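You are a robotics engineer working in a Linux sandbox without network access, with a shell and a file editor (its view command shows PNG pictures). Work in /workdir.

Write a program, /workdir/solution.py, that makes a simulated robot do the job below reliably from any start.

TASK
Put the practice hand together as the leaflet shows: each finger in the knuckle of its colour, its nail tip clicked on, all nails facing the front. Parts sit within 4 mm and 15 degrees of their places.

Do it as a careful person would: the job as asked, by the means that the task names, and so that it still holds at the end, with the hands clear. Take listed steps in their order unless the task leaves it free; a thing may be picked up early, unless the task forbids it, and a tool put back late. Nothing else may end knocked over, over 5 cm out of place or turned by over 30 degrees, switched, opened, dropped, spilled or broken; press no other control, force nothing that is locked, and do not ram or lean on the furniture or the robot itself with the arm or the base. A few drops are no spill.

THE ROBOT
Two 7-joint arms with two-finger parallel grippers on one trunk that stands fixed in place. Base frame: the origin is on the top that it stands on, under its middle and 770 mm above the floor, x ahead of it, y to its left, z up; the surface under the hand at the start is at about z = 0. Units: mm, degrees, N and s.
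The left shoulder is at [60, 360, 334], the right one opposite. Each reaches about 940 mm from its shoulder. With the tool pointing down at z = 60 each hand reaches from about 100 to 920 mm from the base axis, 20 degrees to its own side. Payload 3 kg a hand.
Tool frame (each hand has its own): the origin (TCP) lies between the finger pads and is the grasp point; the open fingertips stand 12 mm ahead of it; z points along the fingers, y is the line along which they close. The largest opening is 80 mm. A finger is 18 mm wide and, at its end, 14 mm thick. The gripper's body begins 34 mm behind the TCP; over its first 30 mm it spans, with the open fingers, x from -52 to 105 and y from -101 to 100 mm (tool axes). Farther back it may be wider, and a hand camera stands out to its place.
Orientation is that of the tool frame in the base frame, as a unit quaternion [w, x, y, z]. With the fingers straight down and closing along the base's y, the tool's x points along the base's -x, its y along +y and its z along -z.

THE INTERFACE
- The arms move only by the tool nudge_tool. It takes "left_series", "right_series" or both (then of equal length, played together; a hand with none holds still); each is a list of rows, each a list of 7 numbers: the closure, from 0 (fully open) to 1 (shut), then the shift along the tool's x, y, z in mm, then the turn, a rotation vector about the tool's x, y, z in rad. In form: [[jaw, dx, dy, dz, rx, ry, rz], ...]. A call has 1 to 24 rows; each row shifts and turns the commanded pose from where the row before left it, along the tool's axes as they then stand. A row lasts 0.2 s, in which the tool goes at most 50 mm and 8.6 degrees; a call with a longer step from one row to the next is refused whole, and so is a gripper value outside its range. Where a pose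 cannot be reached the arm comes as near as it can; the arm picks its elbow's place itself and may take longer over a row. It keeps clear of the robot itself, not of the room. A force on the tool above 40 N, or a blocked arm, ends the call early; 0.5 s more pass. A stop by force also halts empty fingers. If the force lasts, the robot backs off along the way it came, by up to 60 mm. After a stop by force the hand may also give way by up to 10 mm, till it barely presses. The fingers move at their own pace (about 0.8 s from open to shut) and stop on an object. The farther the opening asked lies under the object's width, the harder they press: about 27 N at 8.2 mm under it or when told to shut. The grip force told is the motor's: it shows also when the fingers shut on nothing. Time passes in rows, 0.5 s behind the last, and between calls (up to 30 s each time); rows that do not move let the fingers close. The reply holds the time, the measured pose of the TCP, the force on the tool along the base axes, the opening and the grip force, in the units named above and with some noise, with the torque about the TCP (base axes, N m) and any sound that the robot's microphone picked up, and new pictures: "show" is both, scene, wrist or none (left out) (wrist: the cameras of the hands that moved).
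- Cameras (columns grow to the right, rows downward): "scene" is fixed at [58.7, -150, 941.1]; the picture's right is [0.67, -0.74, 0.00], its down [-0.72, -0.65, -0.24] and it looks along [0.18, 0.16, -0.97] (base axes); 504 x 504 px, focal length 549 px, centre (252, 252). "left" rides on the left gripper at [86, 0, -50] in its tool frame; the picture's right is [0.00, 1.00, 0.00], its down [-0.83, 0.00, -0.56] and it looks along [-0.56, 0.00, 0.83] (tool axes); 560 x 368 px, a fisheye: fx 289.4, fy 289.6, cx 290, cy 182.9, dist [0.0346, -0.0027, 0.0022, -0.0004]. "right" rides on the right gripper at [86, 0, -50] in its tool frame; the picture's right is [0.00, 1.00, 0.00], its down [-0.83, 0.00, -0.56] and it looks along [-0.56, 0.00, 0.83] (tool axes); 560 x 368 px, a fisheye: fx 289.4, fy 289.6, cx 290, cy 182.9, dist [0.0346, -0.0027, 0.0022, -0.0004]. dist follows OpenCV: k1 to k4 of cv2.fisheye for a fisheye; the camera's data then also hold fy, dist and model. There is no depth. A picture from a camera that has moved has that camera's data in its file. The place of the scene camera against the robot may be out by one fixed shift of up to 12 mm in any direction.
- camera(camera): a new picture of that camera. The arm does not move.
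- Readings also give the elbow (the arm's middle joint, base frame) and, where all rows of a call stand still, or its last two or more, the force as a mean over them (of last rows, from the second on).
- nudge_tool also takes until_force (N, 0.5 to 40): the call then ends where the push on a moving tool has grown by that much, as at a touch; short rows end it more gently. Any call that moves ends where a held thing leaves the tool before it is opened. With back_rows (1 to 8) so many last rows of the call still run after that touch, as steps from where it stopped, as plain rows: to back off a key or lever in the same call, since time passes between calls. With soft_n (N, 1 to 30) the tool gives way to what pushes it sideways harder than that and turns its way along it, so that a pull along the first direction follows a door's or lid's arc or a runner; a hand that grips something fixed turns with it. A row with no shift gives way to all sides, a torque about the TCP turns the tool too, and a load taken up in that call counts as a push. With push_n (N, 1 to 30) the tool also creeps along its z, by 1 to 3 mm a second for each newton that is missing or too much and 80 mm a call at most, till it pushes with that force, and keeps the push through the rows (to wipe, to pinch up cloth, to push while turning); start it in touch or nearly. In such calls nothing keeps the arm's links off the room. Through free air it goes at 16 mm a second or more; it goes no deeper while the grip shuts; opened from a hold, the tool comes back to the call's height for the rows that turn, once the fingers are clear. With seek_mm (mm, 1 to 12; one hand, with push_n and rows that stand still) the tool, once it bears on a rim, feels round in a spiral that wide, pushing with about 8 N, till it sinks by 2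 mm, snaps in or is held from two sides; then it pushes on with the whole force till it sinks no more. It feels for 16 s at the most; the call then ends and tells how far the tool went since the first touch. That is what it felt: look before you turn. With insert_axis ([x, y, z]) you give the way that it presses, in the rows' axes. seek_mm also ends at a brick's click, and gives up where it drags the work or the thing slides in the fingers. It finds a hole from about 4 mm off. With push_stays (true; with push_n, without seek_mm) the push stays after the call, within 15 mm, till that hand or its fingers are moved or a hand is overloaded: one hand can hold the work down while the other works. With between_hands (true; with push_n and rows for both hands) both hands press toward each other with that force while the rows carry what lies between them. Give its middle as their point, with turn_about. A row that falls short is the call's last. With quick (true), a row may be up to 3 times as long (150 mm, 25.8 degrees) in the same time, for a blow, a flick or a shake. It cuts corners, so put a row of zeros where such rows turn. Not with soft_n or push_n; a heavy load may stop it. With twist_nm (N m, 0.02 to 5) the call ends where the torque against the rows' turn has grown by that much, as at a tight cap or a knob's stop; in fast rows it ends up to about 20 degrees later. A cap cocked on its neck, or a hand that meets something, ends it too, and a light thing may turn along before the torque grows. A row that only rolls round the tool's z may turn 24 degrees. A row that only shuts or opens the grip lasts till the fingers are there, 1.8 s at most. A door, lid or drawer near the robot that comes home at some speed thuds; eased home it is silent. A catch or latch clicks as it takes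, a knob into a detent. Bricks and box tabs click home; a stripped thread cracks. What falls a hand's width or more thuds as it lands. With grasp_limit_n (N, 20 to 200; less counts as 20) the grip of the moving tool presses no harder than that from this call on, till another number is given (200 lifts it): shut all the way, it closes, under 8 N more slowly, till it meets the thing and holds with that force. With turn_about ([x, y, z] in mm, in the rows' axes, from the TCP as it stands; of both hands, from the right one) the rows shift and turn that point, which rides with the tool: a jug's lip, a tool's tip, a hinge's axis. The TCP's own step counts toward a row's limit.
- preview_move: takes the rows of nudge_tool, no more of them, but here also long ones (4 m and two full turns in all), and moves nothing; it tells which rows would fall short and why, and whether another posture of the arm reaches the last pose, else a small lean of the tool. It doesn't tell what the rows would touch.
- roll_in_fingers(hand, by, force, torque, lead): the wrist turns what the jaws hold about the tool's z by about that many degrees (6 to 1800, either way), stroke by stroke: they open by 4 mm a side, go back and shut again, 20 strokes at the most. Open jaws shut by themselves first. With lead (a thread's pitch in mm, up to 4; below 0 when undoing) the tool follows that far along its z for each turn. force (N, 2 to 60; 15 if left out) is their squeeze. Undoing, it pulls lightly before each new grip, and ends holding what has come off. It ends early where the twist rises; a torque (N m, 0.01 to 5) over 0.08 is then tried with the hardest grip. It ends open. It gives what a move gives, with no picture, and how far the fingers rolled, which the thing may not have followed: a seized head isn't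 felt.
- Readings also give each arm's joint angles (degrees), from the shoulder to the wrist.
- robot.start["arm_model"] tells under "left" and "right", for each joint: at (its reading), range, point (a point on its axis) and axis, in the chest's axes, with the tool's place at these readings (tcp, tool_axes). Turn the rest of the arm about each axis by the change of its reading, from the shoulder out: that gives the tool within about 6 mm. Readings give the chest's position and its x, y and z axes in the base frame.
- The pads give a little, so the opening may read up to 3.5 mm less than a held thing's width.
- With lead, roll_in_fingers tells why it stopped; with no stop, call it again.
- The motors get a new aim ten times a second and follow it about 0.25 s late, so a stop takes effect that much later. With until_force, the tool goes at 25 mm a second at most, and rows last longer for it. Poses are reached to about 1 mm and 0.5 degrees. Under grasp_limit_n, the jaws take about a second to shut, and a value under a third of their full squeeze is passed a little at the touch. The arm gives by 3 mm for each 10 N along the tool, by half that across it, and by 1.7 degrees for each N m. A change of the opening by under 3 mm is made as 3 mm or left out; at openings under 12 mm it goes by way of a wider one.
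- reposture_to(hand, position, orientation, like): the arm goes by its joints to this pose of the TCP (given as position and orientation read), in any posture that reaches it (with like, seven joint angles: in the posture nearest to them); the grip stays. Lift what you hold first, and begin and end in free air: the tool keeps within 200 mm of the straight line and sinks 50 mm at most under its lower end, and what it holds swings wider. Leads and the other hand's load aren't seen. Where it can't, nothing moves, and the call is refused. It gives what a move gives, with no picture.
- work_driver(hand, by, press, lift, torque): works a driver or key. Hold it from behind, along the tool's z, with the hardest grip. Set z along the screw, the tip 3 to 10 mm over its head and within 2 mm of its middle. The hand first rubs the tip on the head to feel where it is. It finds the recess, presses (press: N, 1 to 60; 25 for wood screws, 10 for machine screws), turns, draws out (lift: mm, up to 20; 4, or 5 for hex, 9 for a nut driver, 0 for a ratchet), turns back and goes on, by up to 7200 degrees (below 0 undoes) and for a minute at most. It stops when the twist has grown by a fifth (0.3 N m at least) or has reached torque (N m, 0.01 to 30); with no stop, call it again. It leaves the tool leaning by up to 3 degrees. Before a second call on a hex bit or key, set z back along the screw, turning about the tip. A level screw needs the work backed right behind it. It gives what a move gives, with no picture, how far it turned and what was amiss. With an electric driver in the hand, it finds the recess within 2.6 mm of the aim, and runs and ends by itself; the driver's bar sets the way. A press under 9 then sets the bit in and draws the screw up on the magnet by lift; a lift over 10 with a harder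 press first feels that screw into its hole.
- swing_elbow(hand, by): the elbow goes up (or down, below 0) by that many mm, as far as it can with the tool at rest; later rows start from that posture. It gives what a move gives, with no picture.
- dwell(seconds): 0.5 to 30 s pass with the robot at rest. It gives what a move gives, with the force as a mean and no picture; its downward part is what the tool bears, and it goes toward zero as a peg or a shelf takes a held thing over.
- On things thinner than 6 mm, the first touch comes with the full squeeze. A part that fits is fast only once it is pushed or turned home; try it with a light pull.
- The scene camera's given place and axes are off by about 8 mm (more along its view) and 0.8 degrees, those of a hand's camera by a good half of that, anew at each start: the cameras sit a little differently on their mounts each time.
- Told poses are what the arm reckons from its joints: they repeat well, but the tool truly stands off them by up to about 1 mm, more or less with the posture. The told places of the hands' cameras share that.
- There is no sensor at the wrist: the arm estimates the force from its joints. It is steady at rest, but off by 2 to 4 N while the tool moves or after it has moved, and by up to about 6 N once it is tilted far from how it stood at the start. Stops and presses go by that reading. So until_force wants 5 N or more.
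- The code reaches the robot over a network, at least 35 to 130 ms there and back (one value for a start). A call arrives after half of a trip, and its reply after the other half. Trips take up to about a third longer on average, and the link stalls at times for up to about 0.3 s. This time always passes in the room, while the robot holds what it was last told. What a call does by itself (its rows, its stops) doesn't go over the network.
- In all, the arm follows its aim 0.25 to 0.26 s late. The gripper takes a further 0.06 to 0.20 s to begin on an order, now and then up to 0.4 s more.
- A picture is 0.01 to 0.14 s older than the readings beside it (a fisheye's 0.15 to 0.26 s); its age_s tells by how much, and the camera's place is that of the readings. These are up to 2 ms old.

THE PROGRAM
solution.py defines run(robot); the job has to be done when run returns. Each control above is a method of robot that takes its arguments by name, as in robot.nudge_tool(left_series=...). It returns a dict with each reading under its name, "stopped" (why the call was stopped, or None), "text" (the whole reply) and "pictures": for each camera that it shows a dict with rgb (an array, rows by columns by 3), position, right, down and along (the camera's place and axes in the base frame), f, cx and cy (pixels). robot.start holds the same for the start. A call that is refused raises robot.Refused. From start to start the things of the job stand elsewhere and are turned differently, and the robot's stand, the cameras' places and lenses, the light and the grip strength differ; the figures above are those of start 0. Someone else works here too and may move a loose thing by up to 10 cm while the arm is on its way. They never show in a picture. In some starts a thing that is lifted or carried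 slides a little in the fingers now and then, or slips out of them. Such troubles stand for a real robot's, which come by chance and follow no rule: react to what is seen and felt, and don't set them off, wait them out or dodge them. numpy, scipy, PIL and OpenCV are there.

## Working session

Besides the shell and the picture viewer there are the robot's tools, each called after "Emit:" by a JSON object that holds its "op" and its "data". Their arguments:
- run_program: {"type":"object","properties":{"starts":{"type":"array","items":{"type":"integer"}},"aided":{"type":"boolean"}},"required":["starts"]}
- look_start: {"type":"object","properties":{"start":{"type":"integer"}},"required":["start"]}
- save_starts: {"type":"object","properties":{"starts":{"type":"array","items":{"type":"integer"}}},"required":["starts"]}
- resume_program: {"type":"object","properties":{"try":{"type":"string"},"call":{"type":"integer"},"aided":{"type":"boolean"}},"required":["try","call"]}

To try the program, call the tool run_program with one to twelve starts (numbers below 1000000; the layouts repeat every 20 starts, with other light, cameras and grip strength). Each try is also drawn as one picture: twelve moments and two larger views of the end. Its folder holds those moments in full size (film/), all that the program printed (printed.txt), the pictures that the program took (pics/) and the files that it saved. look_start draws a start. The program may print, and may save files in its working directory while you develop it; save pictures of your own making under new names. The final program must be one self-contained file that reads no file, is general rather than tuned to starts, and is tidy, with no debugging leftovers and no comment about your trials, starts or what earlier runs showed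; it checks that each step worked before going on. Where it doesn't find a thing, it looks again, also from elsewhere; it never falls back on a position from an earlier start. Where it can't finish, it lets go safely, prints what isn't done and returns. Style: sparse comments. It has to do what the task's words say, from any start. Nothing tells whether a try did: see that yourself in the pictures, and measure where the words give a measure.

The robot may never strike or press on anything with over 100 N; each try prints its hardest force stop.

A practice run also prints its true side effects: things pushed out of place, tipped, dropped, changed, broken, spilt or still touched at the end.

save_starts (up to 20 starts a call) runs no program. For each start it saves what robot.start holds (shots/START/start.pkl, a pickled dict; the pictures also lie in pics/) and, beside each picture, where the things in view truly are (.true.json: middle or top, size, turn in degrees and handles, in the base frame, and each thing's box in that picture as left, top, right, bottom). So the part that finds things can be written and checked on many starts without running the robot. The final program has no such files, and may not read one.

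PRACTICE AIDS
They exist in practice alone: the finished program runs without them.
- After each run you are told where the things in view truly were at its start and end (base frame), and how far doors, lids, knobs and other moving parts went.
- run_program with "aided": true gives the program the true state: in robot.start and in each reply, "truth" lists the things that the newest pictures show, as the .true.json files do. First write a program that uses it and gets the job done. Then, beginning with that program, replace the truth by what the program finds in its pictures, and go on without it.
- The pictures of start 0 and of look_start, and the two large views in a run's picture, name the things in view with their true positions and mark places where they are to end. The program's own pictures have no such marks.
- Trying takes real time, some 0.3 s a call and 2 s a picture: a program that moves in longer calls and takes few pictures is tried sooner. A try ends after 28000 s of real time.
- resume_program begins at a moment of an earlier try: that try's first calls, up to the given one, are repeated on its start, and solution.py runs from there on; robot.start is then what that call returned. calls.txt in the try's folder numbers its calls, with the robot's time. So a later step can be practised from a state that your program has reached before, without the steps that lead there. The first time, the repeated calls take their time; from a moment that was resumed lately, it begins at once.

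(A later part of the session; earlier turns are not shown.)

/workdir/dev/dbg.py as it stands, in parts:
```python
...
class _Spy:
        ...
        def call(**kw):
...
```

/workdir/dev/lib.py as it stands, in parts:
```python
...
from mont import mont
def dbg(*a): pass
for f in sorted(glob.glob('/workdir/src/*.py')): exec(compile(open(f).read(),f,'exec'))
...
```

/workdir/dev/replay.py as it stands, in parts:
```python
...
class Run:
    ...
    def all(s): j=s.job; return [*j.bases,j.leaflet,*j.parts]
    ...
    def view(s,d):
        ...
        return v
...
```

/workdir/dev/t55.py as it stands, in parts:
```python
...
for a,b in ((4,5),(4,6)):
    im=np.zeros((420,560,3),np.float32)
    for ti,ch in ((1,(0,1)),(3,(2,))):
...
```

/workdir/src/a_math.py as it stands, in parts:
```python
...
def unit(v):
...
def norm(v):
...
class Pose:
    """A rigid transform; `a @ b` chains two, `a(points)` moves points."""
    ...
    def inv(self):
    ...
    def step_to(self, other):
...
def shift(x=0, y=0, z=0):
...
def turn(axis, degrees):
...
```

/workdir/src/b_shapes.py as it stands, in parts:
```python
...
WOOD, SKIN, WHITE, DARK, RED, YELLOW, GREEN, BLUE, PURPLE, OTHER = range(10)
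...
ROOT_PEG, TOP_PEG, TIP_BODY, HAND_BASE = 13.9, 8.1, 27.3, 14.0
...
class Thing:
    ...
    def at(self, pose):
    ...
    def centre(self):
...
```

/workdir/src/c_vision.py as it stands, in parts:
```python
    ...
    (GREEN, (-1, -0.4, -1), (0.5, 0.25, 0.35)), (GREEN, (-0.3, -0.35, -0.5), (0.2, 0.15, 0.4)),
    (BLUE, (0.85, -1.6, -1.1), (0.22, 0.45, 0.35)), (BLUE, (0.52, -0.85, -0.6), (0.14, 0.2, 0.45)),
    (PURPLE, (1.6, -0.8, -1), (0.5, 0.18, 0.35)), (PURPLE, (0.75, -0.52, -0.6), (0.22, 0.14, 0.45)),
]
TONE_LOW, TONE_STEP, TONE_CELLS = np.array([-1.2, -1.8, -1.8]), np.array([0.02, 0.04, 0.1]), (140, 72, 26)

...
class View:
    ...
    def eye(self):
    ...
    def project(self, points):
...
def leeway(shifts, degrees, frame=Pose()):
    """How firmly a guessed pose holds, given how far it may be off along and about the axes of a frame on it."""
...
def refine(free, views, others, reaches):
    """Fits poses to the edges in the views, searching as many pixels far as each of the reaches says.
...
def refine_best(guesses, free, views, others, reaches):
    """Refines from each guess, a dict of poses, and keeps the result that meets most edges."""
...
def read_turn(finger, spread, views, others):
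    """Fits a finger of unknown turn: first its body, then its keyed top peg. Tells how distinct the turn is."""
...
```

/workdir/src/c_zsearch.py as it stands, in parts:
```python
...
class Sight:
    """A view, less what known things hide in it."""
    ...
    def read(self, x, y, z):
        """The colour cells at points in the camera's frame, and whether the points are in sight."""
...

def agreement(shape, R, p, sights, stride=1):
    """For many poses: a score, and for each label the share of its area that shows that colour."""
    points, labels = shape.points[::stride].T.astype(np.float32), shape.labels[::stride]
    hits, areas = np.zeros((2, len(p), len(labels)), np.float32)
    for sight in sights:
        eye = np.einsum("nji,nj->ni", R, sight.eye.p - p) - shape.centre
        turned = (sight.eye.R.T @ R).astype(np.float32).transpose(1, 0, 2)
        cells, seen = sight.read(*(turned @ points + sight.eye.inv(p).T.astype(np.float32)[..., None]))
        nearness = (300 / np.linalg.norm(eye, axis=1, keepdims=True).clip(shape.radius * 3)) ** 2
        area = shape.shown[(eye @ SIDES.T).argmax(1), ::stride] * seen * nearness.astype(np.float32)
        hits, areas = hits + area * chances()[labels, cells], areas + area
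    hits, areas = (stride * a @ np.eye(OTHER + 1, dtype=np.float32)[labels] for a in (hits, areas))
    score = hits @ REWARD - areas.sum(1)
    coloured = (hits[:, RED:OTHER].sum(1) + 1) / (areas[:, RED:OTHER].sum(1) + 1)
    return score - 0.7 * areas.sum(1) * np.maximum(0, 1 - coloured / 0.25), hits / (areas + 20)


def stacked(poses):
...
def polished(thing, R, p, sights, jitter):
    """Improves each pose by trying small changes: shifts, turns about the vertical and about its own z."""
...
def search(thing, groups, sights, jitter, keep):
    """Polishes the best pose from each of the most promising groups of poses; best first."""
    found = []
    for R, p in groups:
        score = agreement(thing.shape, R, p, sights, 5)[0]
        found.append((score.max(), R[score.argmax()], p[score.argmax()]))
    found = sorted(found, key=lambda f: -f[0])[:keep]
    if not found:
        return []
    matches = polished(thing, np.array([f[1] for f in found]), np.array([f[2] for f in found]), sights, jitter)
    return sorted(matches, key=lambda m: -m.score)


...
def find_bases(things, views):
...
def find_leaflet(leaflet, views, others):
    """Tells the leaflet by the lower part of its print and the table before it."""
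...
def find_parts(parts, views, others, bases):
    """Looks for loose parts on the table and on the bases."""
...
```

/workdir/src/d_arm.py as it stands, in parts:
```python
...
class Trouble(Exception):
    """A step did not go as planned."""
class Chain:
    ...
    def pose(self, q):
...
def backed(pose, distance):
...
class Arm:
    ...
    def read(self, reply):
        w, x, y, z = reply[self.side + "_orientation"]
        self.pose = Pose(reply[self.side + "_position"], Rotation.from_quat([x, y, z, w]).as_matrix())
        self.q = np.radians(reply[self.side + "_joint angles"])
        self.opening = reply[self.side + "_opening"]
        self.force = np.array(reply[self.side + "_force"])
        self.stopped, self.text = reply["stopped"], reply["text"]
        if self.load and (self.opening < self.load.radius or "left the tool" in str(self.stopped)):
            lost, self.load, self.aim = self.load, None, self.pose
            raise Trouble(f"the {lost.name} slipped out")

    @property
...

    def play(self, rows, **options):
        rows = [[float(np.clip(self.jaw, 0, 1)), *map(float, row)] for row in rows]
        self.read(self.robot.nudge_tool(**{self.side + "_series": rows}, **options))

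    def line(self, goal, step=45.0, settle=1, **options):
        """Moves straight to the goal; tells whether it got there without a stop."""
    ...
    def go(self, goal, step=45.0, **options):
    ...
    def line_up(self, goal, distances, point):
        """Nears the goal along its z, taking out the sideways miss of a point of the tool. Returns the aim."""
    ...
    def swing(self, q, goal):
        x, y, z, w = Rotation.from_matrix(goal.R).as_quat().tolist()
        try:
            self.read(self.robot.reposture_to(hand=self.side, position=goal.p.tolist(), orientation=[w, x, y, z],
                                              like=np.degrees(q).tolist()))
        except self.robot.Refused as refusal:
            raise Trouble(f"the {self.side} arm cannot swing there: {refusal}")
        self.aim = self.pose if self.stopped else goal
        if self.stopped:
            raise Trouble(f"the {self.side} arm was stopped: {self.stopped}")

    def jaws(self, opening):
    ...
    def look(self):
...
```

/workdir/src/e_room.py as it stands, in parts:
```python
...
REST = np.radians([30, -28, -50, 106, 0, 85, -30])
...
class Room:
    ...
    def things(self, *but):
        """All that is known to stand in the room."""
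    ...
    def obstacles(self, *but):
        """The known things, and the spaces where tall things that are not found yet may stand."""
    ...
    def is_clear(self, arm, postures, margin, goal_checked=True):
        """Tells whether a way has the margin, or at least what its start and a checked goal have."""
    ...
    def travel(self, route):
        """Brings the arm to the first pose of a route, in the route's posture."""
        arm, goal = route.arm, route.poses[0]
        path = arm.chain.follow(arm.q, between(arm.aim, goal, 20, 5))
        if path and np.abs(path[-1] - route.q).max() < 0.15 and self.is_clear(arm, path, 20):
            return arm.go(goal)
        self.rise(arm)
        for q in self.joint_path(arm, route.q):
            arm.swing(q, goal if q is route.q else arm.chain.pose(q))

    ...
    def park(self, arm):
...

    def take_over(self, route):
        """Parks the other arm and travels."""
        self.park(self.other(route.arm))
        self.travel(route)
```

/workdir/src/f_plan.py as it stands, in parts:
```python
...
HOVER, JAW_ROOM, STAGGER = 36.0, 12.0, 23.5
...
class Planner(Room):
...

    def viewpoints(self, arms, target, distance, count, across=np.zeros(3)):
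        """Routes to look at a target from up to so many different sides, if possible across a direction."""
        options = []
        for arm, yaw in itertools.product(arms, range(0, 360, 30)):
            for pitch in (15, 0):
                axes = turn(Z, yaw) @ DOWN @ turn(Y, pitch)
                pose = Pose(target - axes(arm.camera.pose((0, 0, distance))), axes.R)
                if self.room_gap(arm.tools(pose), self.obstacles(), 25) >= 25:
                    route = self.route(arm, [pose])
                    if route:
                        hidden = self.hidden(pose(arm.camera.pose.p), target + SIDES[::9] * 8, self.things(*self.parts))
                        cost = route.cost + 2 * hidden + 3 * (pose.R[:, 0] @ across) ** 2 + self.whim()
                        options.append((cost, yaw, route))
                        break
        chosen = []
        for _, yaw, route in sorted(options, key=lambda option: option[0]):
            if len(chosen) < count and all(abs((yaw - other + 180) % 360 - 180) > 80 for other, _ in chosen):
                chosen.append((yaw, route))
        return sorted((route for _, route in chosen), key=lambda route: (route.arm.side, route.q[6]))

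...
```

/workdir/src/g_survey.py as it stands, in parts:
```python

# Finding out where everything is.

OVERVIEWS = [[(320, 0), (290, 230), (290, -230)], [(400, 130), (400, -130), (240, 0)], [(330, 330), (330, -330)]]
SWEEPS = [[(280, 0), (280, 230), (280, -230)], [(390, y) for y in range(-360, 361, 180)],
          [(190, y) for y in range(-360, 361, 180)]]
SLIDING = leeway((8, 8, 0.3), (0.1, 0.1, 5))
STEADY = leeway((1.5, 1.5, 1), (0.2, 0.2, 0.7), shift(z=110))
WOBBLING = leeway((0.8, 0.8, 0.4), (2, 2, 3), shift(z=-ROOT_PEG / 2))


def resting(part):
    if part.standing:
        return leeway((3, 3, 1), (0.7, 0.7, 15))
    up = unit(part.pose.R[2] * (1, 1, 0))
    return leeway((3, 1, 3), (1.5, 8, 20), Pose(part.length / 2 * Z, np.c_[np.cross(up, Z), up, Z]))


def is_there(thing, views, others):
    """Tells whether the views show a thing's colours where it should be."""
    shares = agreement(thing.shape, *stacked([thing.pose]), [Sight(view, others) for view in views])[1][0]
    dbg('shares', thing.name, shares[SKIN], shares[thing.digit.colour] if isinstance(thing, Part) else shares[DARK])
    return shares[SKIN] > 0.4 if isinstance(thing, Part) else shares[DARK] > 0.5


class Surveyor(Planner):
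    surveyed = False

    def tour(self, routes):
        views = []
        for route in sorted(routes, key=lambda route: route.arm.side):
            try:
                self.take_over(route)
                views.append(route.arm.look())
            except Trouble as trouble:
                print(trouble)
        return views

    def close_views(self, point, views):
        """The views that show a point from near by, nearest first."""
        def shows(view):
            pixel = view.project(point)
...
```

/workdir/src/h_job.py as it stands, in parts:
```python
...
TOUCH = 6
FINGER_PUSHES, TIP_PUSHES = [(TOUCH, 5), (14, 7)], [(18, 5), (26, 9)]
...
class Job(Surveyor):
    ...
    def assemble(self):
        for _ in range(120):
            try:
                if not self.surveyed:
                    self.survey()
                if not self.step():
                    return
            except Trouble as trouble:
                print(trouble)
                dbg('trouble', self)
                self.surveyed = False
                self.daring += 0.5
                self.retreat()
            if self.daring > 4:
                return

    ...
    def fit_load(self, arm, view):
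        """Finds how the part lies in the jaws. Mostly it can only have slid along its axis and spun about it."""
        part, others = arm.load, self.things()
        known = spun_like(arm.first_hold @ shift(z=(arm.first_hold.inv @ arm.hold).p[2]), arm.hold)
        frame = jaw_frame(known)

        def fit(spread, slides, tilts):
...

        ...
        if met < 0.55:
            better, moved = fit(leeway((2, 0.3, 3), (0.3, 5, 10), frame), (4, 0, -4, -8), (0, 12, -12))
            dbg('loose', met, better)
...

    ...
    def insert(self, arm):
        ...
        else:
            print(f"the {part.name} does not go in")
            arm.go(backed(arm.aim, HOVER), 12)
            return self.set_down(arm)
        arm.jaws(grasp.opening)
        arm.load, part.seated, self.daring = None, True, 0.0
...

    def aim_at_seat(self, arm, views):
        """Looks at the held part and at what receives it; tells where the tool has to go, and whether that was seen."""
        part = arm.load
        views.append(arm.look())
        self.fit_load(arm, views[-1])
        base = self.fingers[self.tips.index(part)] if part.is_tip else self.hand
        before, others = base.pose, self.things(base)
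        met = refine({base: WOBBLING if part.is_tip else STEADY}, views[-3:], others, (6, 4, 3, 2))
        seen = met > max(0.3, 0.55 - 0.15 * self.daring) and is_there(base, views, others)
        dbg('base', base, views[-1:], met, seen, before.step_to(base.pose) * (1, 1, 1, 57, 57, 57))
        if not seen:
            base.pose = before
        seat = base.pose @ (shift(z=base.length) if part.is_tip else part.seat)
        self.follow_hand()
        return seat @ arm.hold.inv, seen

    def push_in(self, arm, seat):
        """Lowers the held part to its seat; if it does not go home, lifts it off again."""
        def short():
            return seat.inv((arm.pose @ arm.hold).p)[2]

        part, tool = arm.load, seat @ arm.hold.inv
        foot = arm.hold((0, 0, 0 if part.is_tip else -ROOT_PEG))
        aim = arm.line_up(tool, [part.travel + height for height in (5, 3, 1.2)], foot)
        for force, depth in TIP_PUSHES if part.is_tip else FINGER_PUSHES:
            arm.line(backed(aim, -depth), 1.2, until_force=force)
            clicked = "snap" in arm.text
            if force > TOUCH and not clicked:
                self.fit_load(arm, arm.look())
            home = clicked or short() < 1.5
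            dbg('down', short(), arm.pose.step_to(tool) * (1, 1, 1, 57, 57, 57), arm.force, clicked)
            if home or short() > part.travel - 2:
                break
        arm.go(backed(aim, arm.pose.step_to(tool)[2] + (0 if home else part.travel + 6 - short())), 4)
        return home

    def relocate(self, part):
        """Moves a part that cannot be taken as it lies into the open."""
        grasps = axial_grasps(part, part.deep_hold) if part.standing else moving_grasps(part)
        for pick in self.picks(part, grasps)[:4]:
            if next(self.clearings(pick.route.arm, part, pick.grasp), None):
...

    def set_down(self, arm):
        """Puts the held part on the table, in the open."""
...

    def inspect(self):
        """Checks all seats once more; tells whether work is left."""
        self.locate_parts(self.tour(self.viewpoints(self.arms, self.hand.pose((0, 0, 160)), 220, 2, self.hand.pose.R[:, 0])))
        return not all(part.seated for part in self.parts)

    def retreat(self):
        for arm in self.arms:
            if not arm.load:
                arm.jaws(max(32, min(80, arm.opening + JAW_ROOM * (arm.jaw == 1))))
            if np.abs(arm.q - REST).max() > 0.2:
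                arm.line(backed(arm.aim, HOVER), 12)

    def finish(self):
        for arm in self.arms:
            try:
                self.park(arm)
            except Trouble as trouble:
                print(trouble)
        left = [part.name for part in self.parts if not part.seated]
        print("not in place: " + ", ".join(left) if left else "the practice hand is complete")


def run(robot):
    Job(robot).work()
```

```bash
cd /workdir; cp -r src /tmp/src_025; python3 - <<'E'
def sub(p,a,b):
    s=open(p).read(); assert s.count(a)==1,(p,a,s.count(a)); open(p,'w').write(s.replace(a,b))
p='src/c_vision.py'
sub(p,"""(BLUE, (0.52, -0.85, -0.6), (0.14, 0.2, 0.45)),
    (PURPLE, (1.6, -0.8, -1), (0.5, 0.18, 0.35)), (PURPLE, (0.75, -0.52, -0.6), (0.22, 0.14, 0.45)),
""","""(BLUE, (0.52, -0.85, -0.6), (0.14, 0.2, 0.45)),
    (BLUE, (0.62, -0.55, -0.95), (0.15, 0.22, 0.3)), (PURPLE, (1.6, -0.8, -1), (0.5, 0.18, 0.35)),
    (PURPLE, (0.75, -0.52, -0.6), (0.22, 0.14, 0.45)),
""")
p='src/c_zsearch.py'
sub(p,'''def agreement(shape, R, p, sights, stride=1):
    """For many poses: a score, and for each label the share of its area that shows that colour."""
''','''def coverage(shape, R, p, sights, stride=1):
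    """For many poses and each label: the area that shows that colour, and the area that should."""
''')
sub(p,'''    hits, areas = (stride * a @ np.eye(OTHER + 1, dtype=np.float32)[labels] for a in (hits, areas))
    score =''','''    return [stride * a @ np.eye(OTHER + 1, dtype=np.float32)[labels] for a in (hits, areas)]


def agreement(shape, R, p, sights, stride=1):
    """For many poses: a score, and for each label the share of its area that shows that colour."""
    hits, areas = coverage(shape, R, p, sights, stride)
    score =''')
sub(p,'''        score = agreement(thing.shape, R, p, sights, 5)[0]
        found.append((score.max(), R[score.argmax()], p[score.argmax()]))
''','''        scores, shares = agreement(thing.shape, R, p, sights, 5)
        best = scores.argmax()
        found.append((shares[best].sum() + shares[best, SKIN], R[best], p[best]))
''')
p='src/d_arm.py'
sub(p,'''            lost, self.load, self.aim = self.load, None, self.pose
''','''            lost, self.load, self.aim = self.load, None, self.pose
            lost.pose = None
''')
sub(p,'''    def play(self, rows, **options):
        rows = [[float(np.clip(self.jaw, 0, 1)), *map(float, row)] for row in rows]
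        self.read(self.robot.nudge_tool(**{self.side + "_series": rows}, **options))
''','''    def call(self, control, **arguments):
        try:
            self.read(control(**arguments))
        except self.robot.Refused as refusal:
            raise Trouble(f"the {self.side} arm cannot move so: {refusal}")

    def play(self, rows, **options):
        rows = [[float(np.clip(self.jaw, 0, 1)), *map(float, row)] for row in rows]
        self.call(self.robot.nudge_tool, **{self.side + "_series": rows}, **options)
''')
sub(p,'''        try:
            self.read(self.robot.reposture_to(hand=self.side, position=goal.p.tolist(), orientation=[w, x, y, z],
                                              like=np.degrees(q).tolist()))
        except self.robot.Refused as refusal:
            raise Trouble(f"the {self.side} arm cannot swing there: {refusal}")
''','''        self.call(self.robot.reposture_to, hand=self.side, position=goal.p.tolist(), orientation=[w, x, y, z],
                  like=np.degrees(q).tolist())
''')
p='src/e_room.py'
sub(p,"self.is_clear(arm, path, 20):\n            return arm.go(goal)","self.is_clear(arm, path, 28):\n            return arm.go(goal)")
sub(p,'''    def take_over(self, route):''','''    def park_both(self):
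        for arm in self.arms:
            try:
                self.park(arm)
            except Trouble as trouble:
                print(trouble)

    def take_over(self, route):''')
p='src/f_plan.py'
sub(p,'''    def viewpoints(self, arms, target, distance, count, across=np.zeros(3)):
        """Routes to look at a target from up to so many different sides, if possible across a direction."""
        options = []
        for arm, yaw in itertools.product(arms, range(0, 360, 30)):
''','''    def viewpoints(self, target, distance, arms=None, across=np.zeros(3)):
        """Routes on which free arms look at a target from two sides, if possible across a direction."""
        options = []
        for arm, yaw in itertools.product([arm for arm in arms or self.arms if not arm.load], range(0, 360, 30)):
''')
sub(p,"self.obstacles(), 25) >= 25:\n                    route = self.route(arm, [pose])","self.obstacles(), 30) >= 30:\n                    route = self.route(arm, [pose])")
sub(p,"len(chosen) < count and","len(chosen) < 2 and")
p='src/h_job.py'
sub(p,'''                if not self.surveyed:
                    self.survey()
''','''                if not self.surveyed:
                    self.retreat()
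                    self.survey()
''')
sub(p,'''                self.daring += 0.5
                self.retreat()
''','''                self.daring += 0.5
''')
sub(p,'''            print(f"the {part.name} does not go in")
            arm.go(backed(arm.aim, HOVER), 12)
            return self.set_down(arm)
''','''            if not self.daring:
                raise Trouble(f"the {part.name} does not go in")
            arm.go(backed(arm.aim, HOVER), 12)
            return self.set_down(arm)
''')
s=open(p).read()
a=s.index('    def aim_at_seat'); b=s.index('    def relocate')
s=s[:a]+'''    def aim_at_seat(self, arm, views):
        """Looks at the held part and at what receives it; tells where the tool has to go, and whether that was seen."""
        part, before = arm.load, self.hand.pose
        views.append(arm.look())
        self.fit_load(arm, views[-1])
        met = refine({self.hand: STEADY}, views[-3:], self.things(self.hand), (6, 4, 3, 2))
        dbg('base', self.hand, views[-1:], met, before.step_to(self.hand.pose) * (1, 1, 1, 57, 57, 57))
        self.follow_hand()
        seat = self.hand.pose @ part.seat
        if part.is_tip:
            finger = self.fingers[self.tips.index(part)]
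            met = (met + refine({finger: WOBBLING}, views[-3:], self.things(finger), (6, 4, 3, 2))) / 2
            dbg('base', finger, views[-1:], met, seat.step_to(finger.pose @ shift(z=finger.length)) * (1, 1, 1, 57, 57, 57))
            seat = finger.pose @ shift(z=finger.length)
        seen = met > max(0.35, 0.53 - 0.1 * self.daring) and is_there(self.hand, views, self.things(self.hand))
        if not seen:
            self.hand.pose = before
            seat = before @ part.seat
        self.follow_hand()
        return seat @ arm.hold.inv, seen

    def push_in(self, arm, seat):
        """Lowers the held part to its seat; if it does not go home, lifts it off again."""
        def short():
            return seat.inv((arm.pose @ arm.hold).p)[2]

        part, tool = arm.load, seat @ arm.hold.inv
        foot = arm.hold((0, 0, 0 if part.is_tip else -ROOT_PEG))
        aim = arm.line_up(tool, [part.travel + height for height in (5, 3, 1.2)], foot)
        for force, depth in TIP_PUSHES if part.is_tip else FINGER_PUSHES:
            arm.line(backed(aim, -depth), 1.2, until_force=force)
            home = "snap" in arm.text if part.is_tip else short() < 3
            if not home and force > TOUCH:
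                self.fit_load(arm, arm.look())
            dbg('down', short(), arm.pose.step_to(tool) * (1, 1, 1, 57, 57, 57), arm.force, home)
            if home or short() > part.travel - 2:
                break
        home = home or short() < 1
        arm.go(backed(aim, arm.pose.step_to(tool)[2] + (0 if home else part.travel + 6 - short())), 4)
        return home

'''+s[b:]
a=s.index('    def inspect'); b=s.index('def run(robot)')
s=s[:a]+'''    def inspect(self):
        """Checks all seats once more; tells whether work is left."""
        self.locate_parts(self.tour(self.viewpoints(self.hand.pose((0, 0, 160)), 220, across=self.hand.pose.R[:, 0])))
        return not all(part.seated for part in self.parts)

    def retreat(self):
        for arm in self.arms:
            if not arm.load:
                arm.jaws(max(32, min(80, arm.opening + JAW_ROOM * (arm.jaw == 1))))
            if np.abs(arm.q - REST).max() > 0.2 and arm.aim.p[2] < 350:
                arm.line(backed(arm.aim, HOVER), 12)

    def finish(self):
        try:
            self.retreat()
            for arm in self.arms:
                if arm.load:
                    self.set_down(arm)
        except Trouble as trouble:
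            print(trouble)
        self.park_both()
        left = [part.name for part in self.parts if not part.seated]
        print("not in place: " + ", ".join(left) if left else "the practice hand is complete")


'''+s[b:]
open(p,'w').write(s)
sub(p,"(4, 0, -4, -8), (0, 12, -12))","(4, 0, -4, -8, -12), (0, 12, -12))")
open('src/g_survey.py','w').write('''

# Finding out where everything is.

OVERVIEWS = [[(320, 0), (290, 230), (290, -230)], [(400, 130), (400, -130), (240, 0)], [(330, 330), (330, -330)]]
SWEEPS = [[(x, y) for y in range(-360, 361, 180)] for x in (290, 430, 170)] + [[(520, 0), (560, 330), (560, -330)]]
SLIDING = leeway((8, 8, 0.3), (0.1, 0.1, 5))
STEADY = leeway((1.5, 1.5, 0.02), (0.02, 0.02, 0.7), shift(z=110))
WOBBLING = leeway((0.8, 0.8, 0.4), (2, 2, 3), shift(z=-ROOT_PEG / 2))


def resting(part):
    if part.standing:
        return leeway((3, 3, 1), (0.7, 0.7, 15))
    up = unit(part.pose.R[2] * (1, 1, 0))
    return leeway((3, 1, 3), (1.5, 8, 20), Pose(part.length / 2 * Z, np.c_[np.cross(up, Z), up, Z]))


def is_there(thing, views, others):
    """Tells whether the views show a thing's main colour where it should be, or hardly show that place."""
    hits, areas = coverage(thing.shape, *stacked([thing.pose]), [Sight(view, others) for view in views])
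    label = SKIN if isinstance(thing, Part) else DARK
    dbg('shares', thing.name, hits[0, label], areas[0, label], (hits[0, label] + 100) / (areas[0, label] + 100))
    return hits[0, label] + 100 > 0.4 * (areas[0, label] + 100)


def close_views(point, views):
    """The views that show a point from near by, nearest first."""
    def shows(view):
        pixel = view.project(point)
        return (np.abs(pixel - view.camera.size / 2) < view.camera.size / 2 - 35).all()

    near = [view for view in views if norm(view.eye.p - point) < 270 and shows(view)]
    return sorted(near, key=lambda view: norm(view.eye.p - point))


class Surveyor(Planner):
    surveyed = False

    def tour(self, routes):
        views = []
        for route in sorted(routes, key=lambda route: route.arm.side):
            try:
                self.take_over(route)
                views.append(route.arm.look())
            except Trouble as trouble:
                print(trouble)
        return views

    def look_at(self, targets, distance):
        return self.tour([route for target in targets for route in self.viewpoints(np.array(target), distance)])

    def follow_hand(self):
        for part in self.parts:
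            if part.seated:
                part.pose = self.hand.pose @ part.seat

    def survey(self):
        """Finds all things anew; while a part is held, only the large ones."""
        self.park_both()
        self.hand.pose = self.leaflet.pose = None
        views = []
        for places in OVERVIEWS:
            views += self.look_at([(x, y, 0) for x, y in places], 410)
            if self.locate_bases(views):
                break
        else:
            raise Trouble("the hand, the block and the board are not all to be seen")
        free_handed = not any(arm.load for arm in self.arms)
        routes = [route for arm in self.arms for route in self.viewpoints(self.hand.pose((0, 0, 130)), 210, [arm])]
        if free_handed:
            routes += self.viewpoints(self.block.pose((0, 0, 45)), 200) + self.viewpoints(self.board.pose((0, 0, 25)), 200)
        views += self.tour(routes)
        self.calibrate(views)
        if free_handed:
            self.locate_parts(views)
        self.surveyed = True
        dbg('survey', self, views)

    def locate_bases(self, views):
        poses = find_bases(self.bases, views)
        dbg('bases', list(poses))
        if len(poses) < len(self.bases):
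            return False
        hand, block, board = self.bases
        for base in self.bases:
            base.pose = poses[base.name]
        cameras = {arm.camera: leeway(4, 0.6) for arm in self.arms if not arm.load}
        refine_best([{}, {block: board.pose, board: block.pose}], {block: SLIDING, board: SLIDING, **cameras},
                    views, [], (12, 8, 4, 2))
        either_way = polished(hand, *stacked([hand.pose, hand.pose @ turn(Z, 180)]),
                              [Sight(view, []) for view in views], (4, 4, 0, 4, 0))
        dbg('either way', [match.score for match in either_way])
        hand.pose = max(either_way, key=lambda match: match.score).thing.pose
        met = refine({**dict.fromkeys(self.bases, SLIDING), **cameras}, views, [], (6, 4, 3, 2))
        dbg('bases met', met)
        self.follow_hand()
        self.leaflet.pose = find_leaflet(self.leaflet, views, self.things(self.leaflet)).get(self.leaflet.name)
        return True

    def calibrate(self, views):
        """Fits the cameras' places on the grippers together with the bases."""
        free = {**dict.fromkeys(self.bases, SLIDING), **{arm.camera: leeway(4, 0.6) for arm in self.arms if not arm.load}}
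        others = self.things(*self.bases)
        refine(free, views, others, (6, 4))
        met = refine({**free, **dict.fromkeys(views, leeway(0.3, 0.06))}, views, others, (3, 2, 2))
        dbg('calibrated', met, [arm.camera.told.step_to(arm.camera.pose) * (1, 1, 1, 57, 57, 57) for arm in self.arms])
        self.follow_hand()

    def locate_parts(self, views):
        """Finds the parts that are not seen in their seats: from near by, and all over the table if some are missing."""
        missing = [part for part in self.parts
                   if not (part.seated and is_there(part, close_views(part.centre, views), self.things(part)))]
        decoys, visited, sweeps = [], [], iter(SWEEPS)
        while missing:
            poses = find_parts(missing, views, self.things(*missing) + decoys, self.bases)
            for part in missing:
                part.pose = poses.get(part.name)
            found = [part for part in missing if part.pose]
            targets = [part.centre for part in found if len(close_views(part.centre, views)) < 2
                       and all(norm(part.centre - other) > 30 for other in visited)]
            dbg('parts', len(found), len(missing), len(targets))
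            if targets:
                visited += targets
                views += self.look_at(targets, 190)
            elif found:
                for part in found:
                    if self.confirm(part, views, 0.35):
                        part.seated = False
                        missing.remove(part)
                    else:
                        decoys.append(part.at(poses[part.name]))
            elif places := next(sweeps, None):
                views += self.look_at([(x, y, 0) for x, y in places], 270)
            else:
                break
        for part in missing:
            if not part.seated:
                part.pose = self.hand.pose @ part.seat @ shift(z=7 * part.is_tip)
                self.confirm(part, views, 0.55)
        self.follow_hand()

    def confirm(self, part, views, least):
        """Keeps a part's pose only if enough of its edges are seen."""
        met = self.fit_part(part, resting(part), close_views(part.centre, views)[:3])
        dbg('confirm', part.name, met, part.centre.round())
        if met < least:
            part.pose = None
        return met >= least

    def fit_part(self, part, spread, views):
        """Fits a part that is roughly known; tells the share of its edges that were met."""
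        others = self.things(part)
        if part.is_tip:
            return refine({part: spread}, views, others, (6, 4, 3, 2))
        before = part.pose
        distinct = read_turn(part, spread, views, others)
        dbg('turn', part.name, distinct, (before.inv @ part.pose).angle)
        return refine({part: leeway((1, 1, 0.5), (0.5, 0.5, 8))}, views, others, (2, 1.5))
''')
E
cd dev; sed -i 's/^def dbg(\*a): pass/def dbg(*a):\n    if os.environ.get("DBG") and a[0] in os.environ["DBG"].split(","): print("   ",*[x for x in a if not isinstance(x,(Thing,Room)) and not (isinstance(x,list) and x and isinstance(x[0],View))])/' lib.py; (DBG="either way" python3 t49.py 0 > /tmp/a0 2>&1 &  DBG="either way" python3 t49.py 1 > /tmp/a1 2>&1; wait); cat /tmp/a0 /tmp/a1 | sed 's/np.float32//g' | paste - - | cut -c1-150; python3 t55.py
```

```text
    either way [(22487.754), (-13104.846)]	025_start1#0 6 True     1/  -0     1/   0     1/  -0  3s
    either way [(19084.938), (-11213.072)]	025_start1#96 6 True     1/  -0     1/   0     1/  -0  2s
    either way [(25787.102), (-11034.918)]	025_start3#0 6 True     0/   0     1/  -0     1/  -0  2s
    either way [(28855.059), (-9066.086)]	025_start3#52 6 True     0/   0     1/  -0     1/  -0  2s
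    either way [(27837.32), (-11191.406)]	025_start3#93 6 True     2/   0     0/  -0     1/  -0  2s
    either way [(18551.207), (-11809.799)]	025_start3#142 6 True     4/   1     1/  -0     0/  -0  2s
    either way [(24116.258), (-10392.174)]	025_start7#23 6 True     0/  -0     1/  -0     1/  -0  2s
    either way [(25406.941), (-8676.152)]	025_start7#105 6 True     3/  -0     1/  -0     1/  -0  2s
    either way [(19973.445), (-12323.299)]	025_start7#160 6 True     4/  -0     1/  -0     1/  -1  2s
    either way [(22677.61), (-8563.732)]	025_start7#193 6 True     5/  -0     1/  -0     0/  -0  2s
    either way [(25226.258), (-12747.115)]	025_start15#0 6 True     1/  -1     1/   0     1/   0  2s
    either way [(22203.059), (-8290.711)]	025_start15#85 6 True     2/  -1     1/   0     1/   0  2s
    either way [(15266.055), (-11352.346)]	025_start15#186 6 True     4/  -1     2/   0     1/   0  2s
    either way [(21298.691), (-16903.781)]	025_start1#70 6 True     0/  -0     1/   0     0/  -0  2s
    either way [(19782.781), (-11043.098)]	025_start1#120 5 True     2/  -0     1/   0     1/  -0  2s
    either way [(26251.984), (-10689.348)]	025_start3#49 6 True     0/   0     0/  -0     1/  -0  2s
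    either way [(29519.645), (-11905.594)]	025_start3#56 6 True     0/   0     1/  -0     1/  -0  2s
    either way [(21414.363), (-12698.664)]	025_start3#119 6 True     1/   0     0/  -0     1/  -0  2s
    either way [(23960.672), (-10579.367)]	025_start7#0 6 True     1/  -0     1/  -0     1/  -0  2s
    either way [(21365.191), (-7709.592)]	025_start7#81 6 True     3/  -0     1/  -0     1/  -0  2s
    either way [(20480.41), (-10624.15)]	025_start7#156 6 True     4/  -0     1/  -0     1/  -0  2s
    either way [(22732.02), (-11234.287)]	025_start7#190 6 True     6/  -0     1/  -0     0/  -0  2s
    either way [(21796.34), (-10542.777)]	025_start7#218 6 True     6/  -0     1/  -0     0/  -0  2s
    either way [(22850.71), (-11177.729)]	025_start15#59 6 True     1/  -1     1/   0     2/   0  2s
    either way [(25503.145), (-15690.891)]	025_start15#133 6 True     2/  -1     1/   0     1/   0  2s
    either way [(20132.582), (-8925.014)]	025_start15#190 6 True     3/  -1     1/   0     2/   0  2s
ring 0:90/7 1:90/7 2:89/7 3L:86/6 4:85/11 5:82/14 6:93/4 7:89/6 8L:88/2 9:88/10 10L:87/2 11:88/7 12:92/4 13:95/3 14:91/7 15L:55/23 16:90/7 17:91/6 18:93/5 19L:88/4
little 0:19/75 1:14/82 2:13/83 3:22/73 4:24/70 5L:10/88 6L:20/71 7:28/64 8L:22/62 9:19/75 10:14/82 11:18/77 12:15/81 13:13/84 14L:25/60 15L:17/80 16:14/81 17:21/74 18:18/78 19L:31/51
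```

```bash
cd /workdir && ls && wc -l src/*.py
```

```text
dev
ds
pics
runs
shots
solution.py
src
start0
v
   71 src/a_math.py
  236 src/b_shapes.py
  265 src/c_vision.py
  161 src/c_zsearch.py
  201 src/d_arm.py
  144 src/e_room.py
  189 src/f_plan.py
  159 src/g_survey.py
  286 src/h_job.py
 1712 total
```

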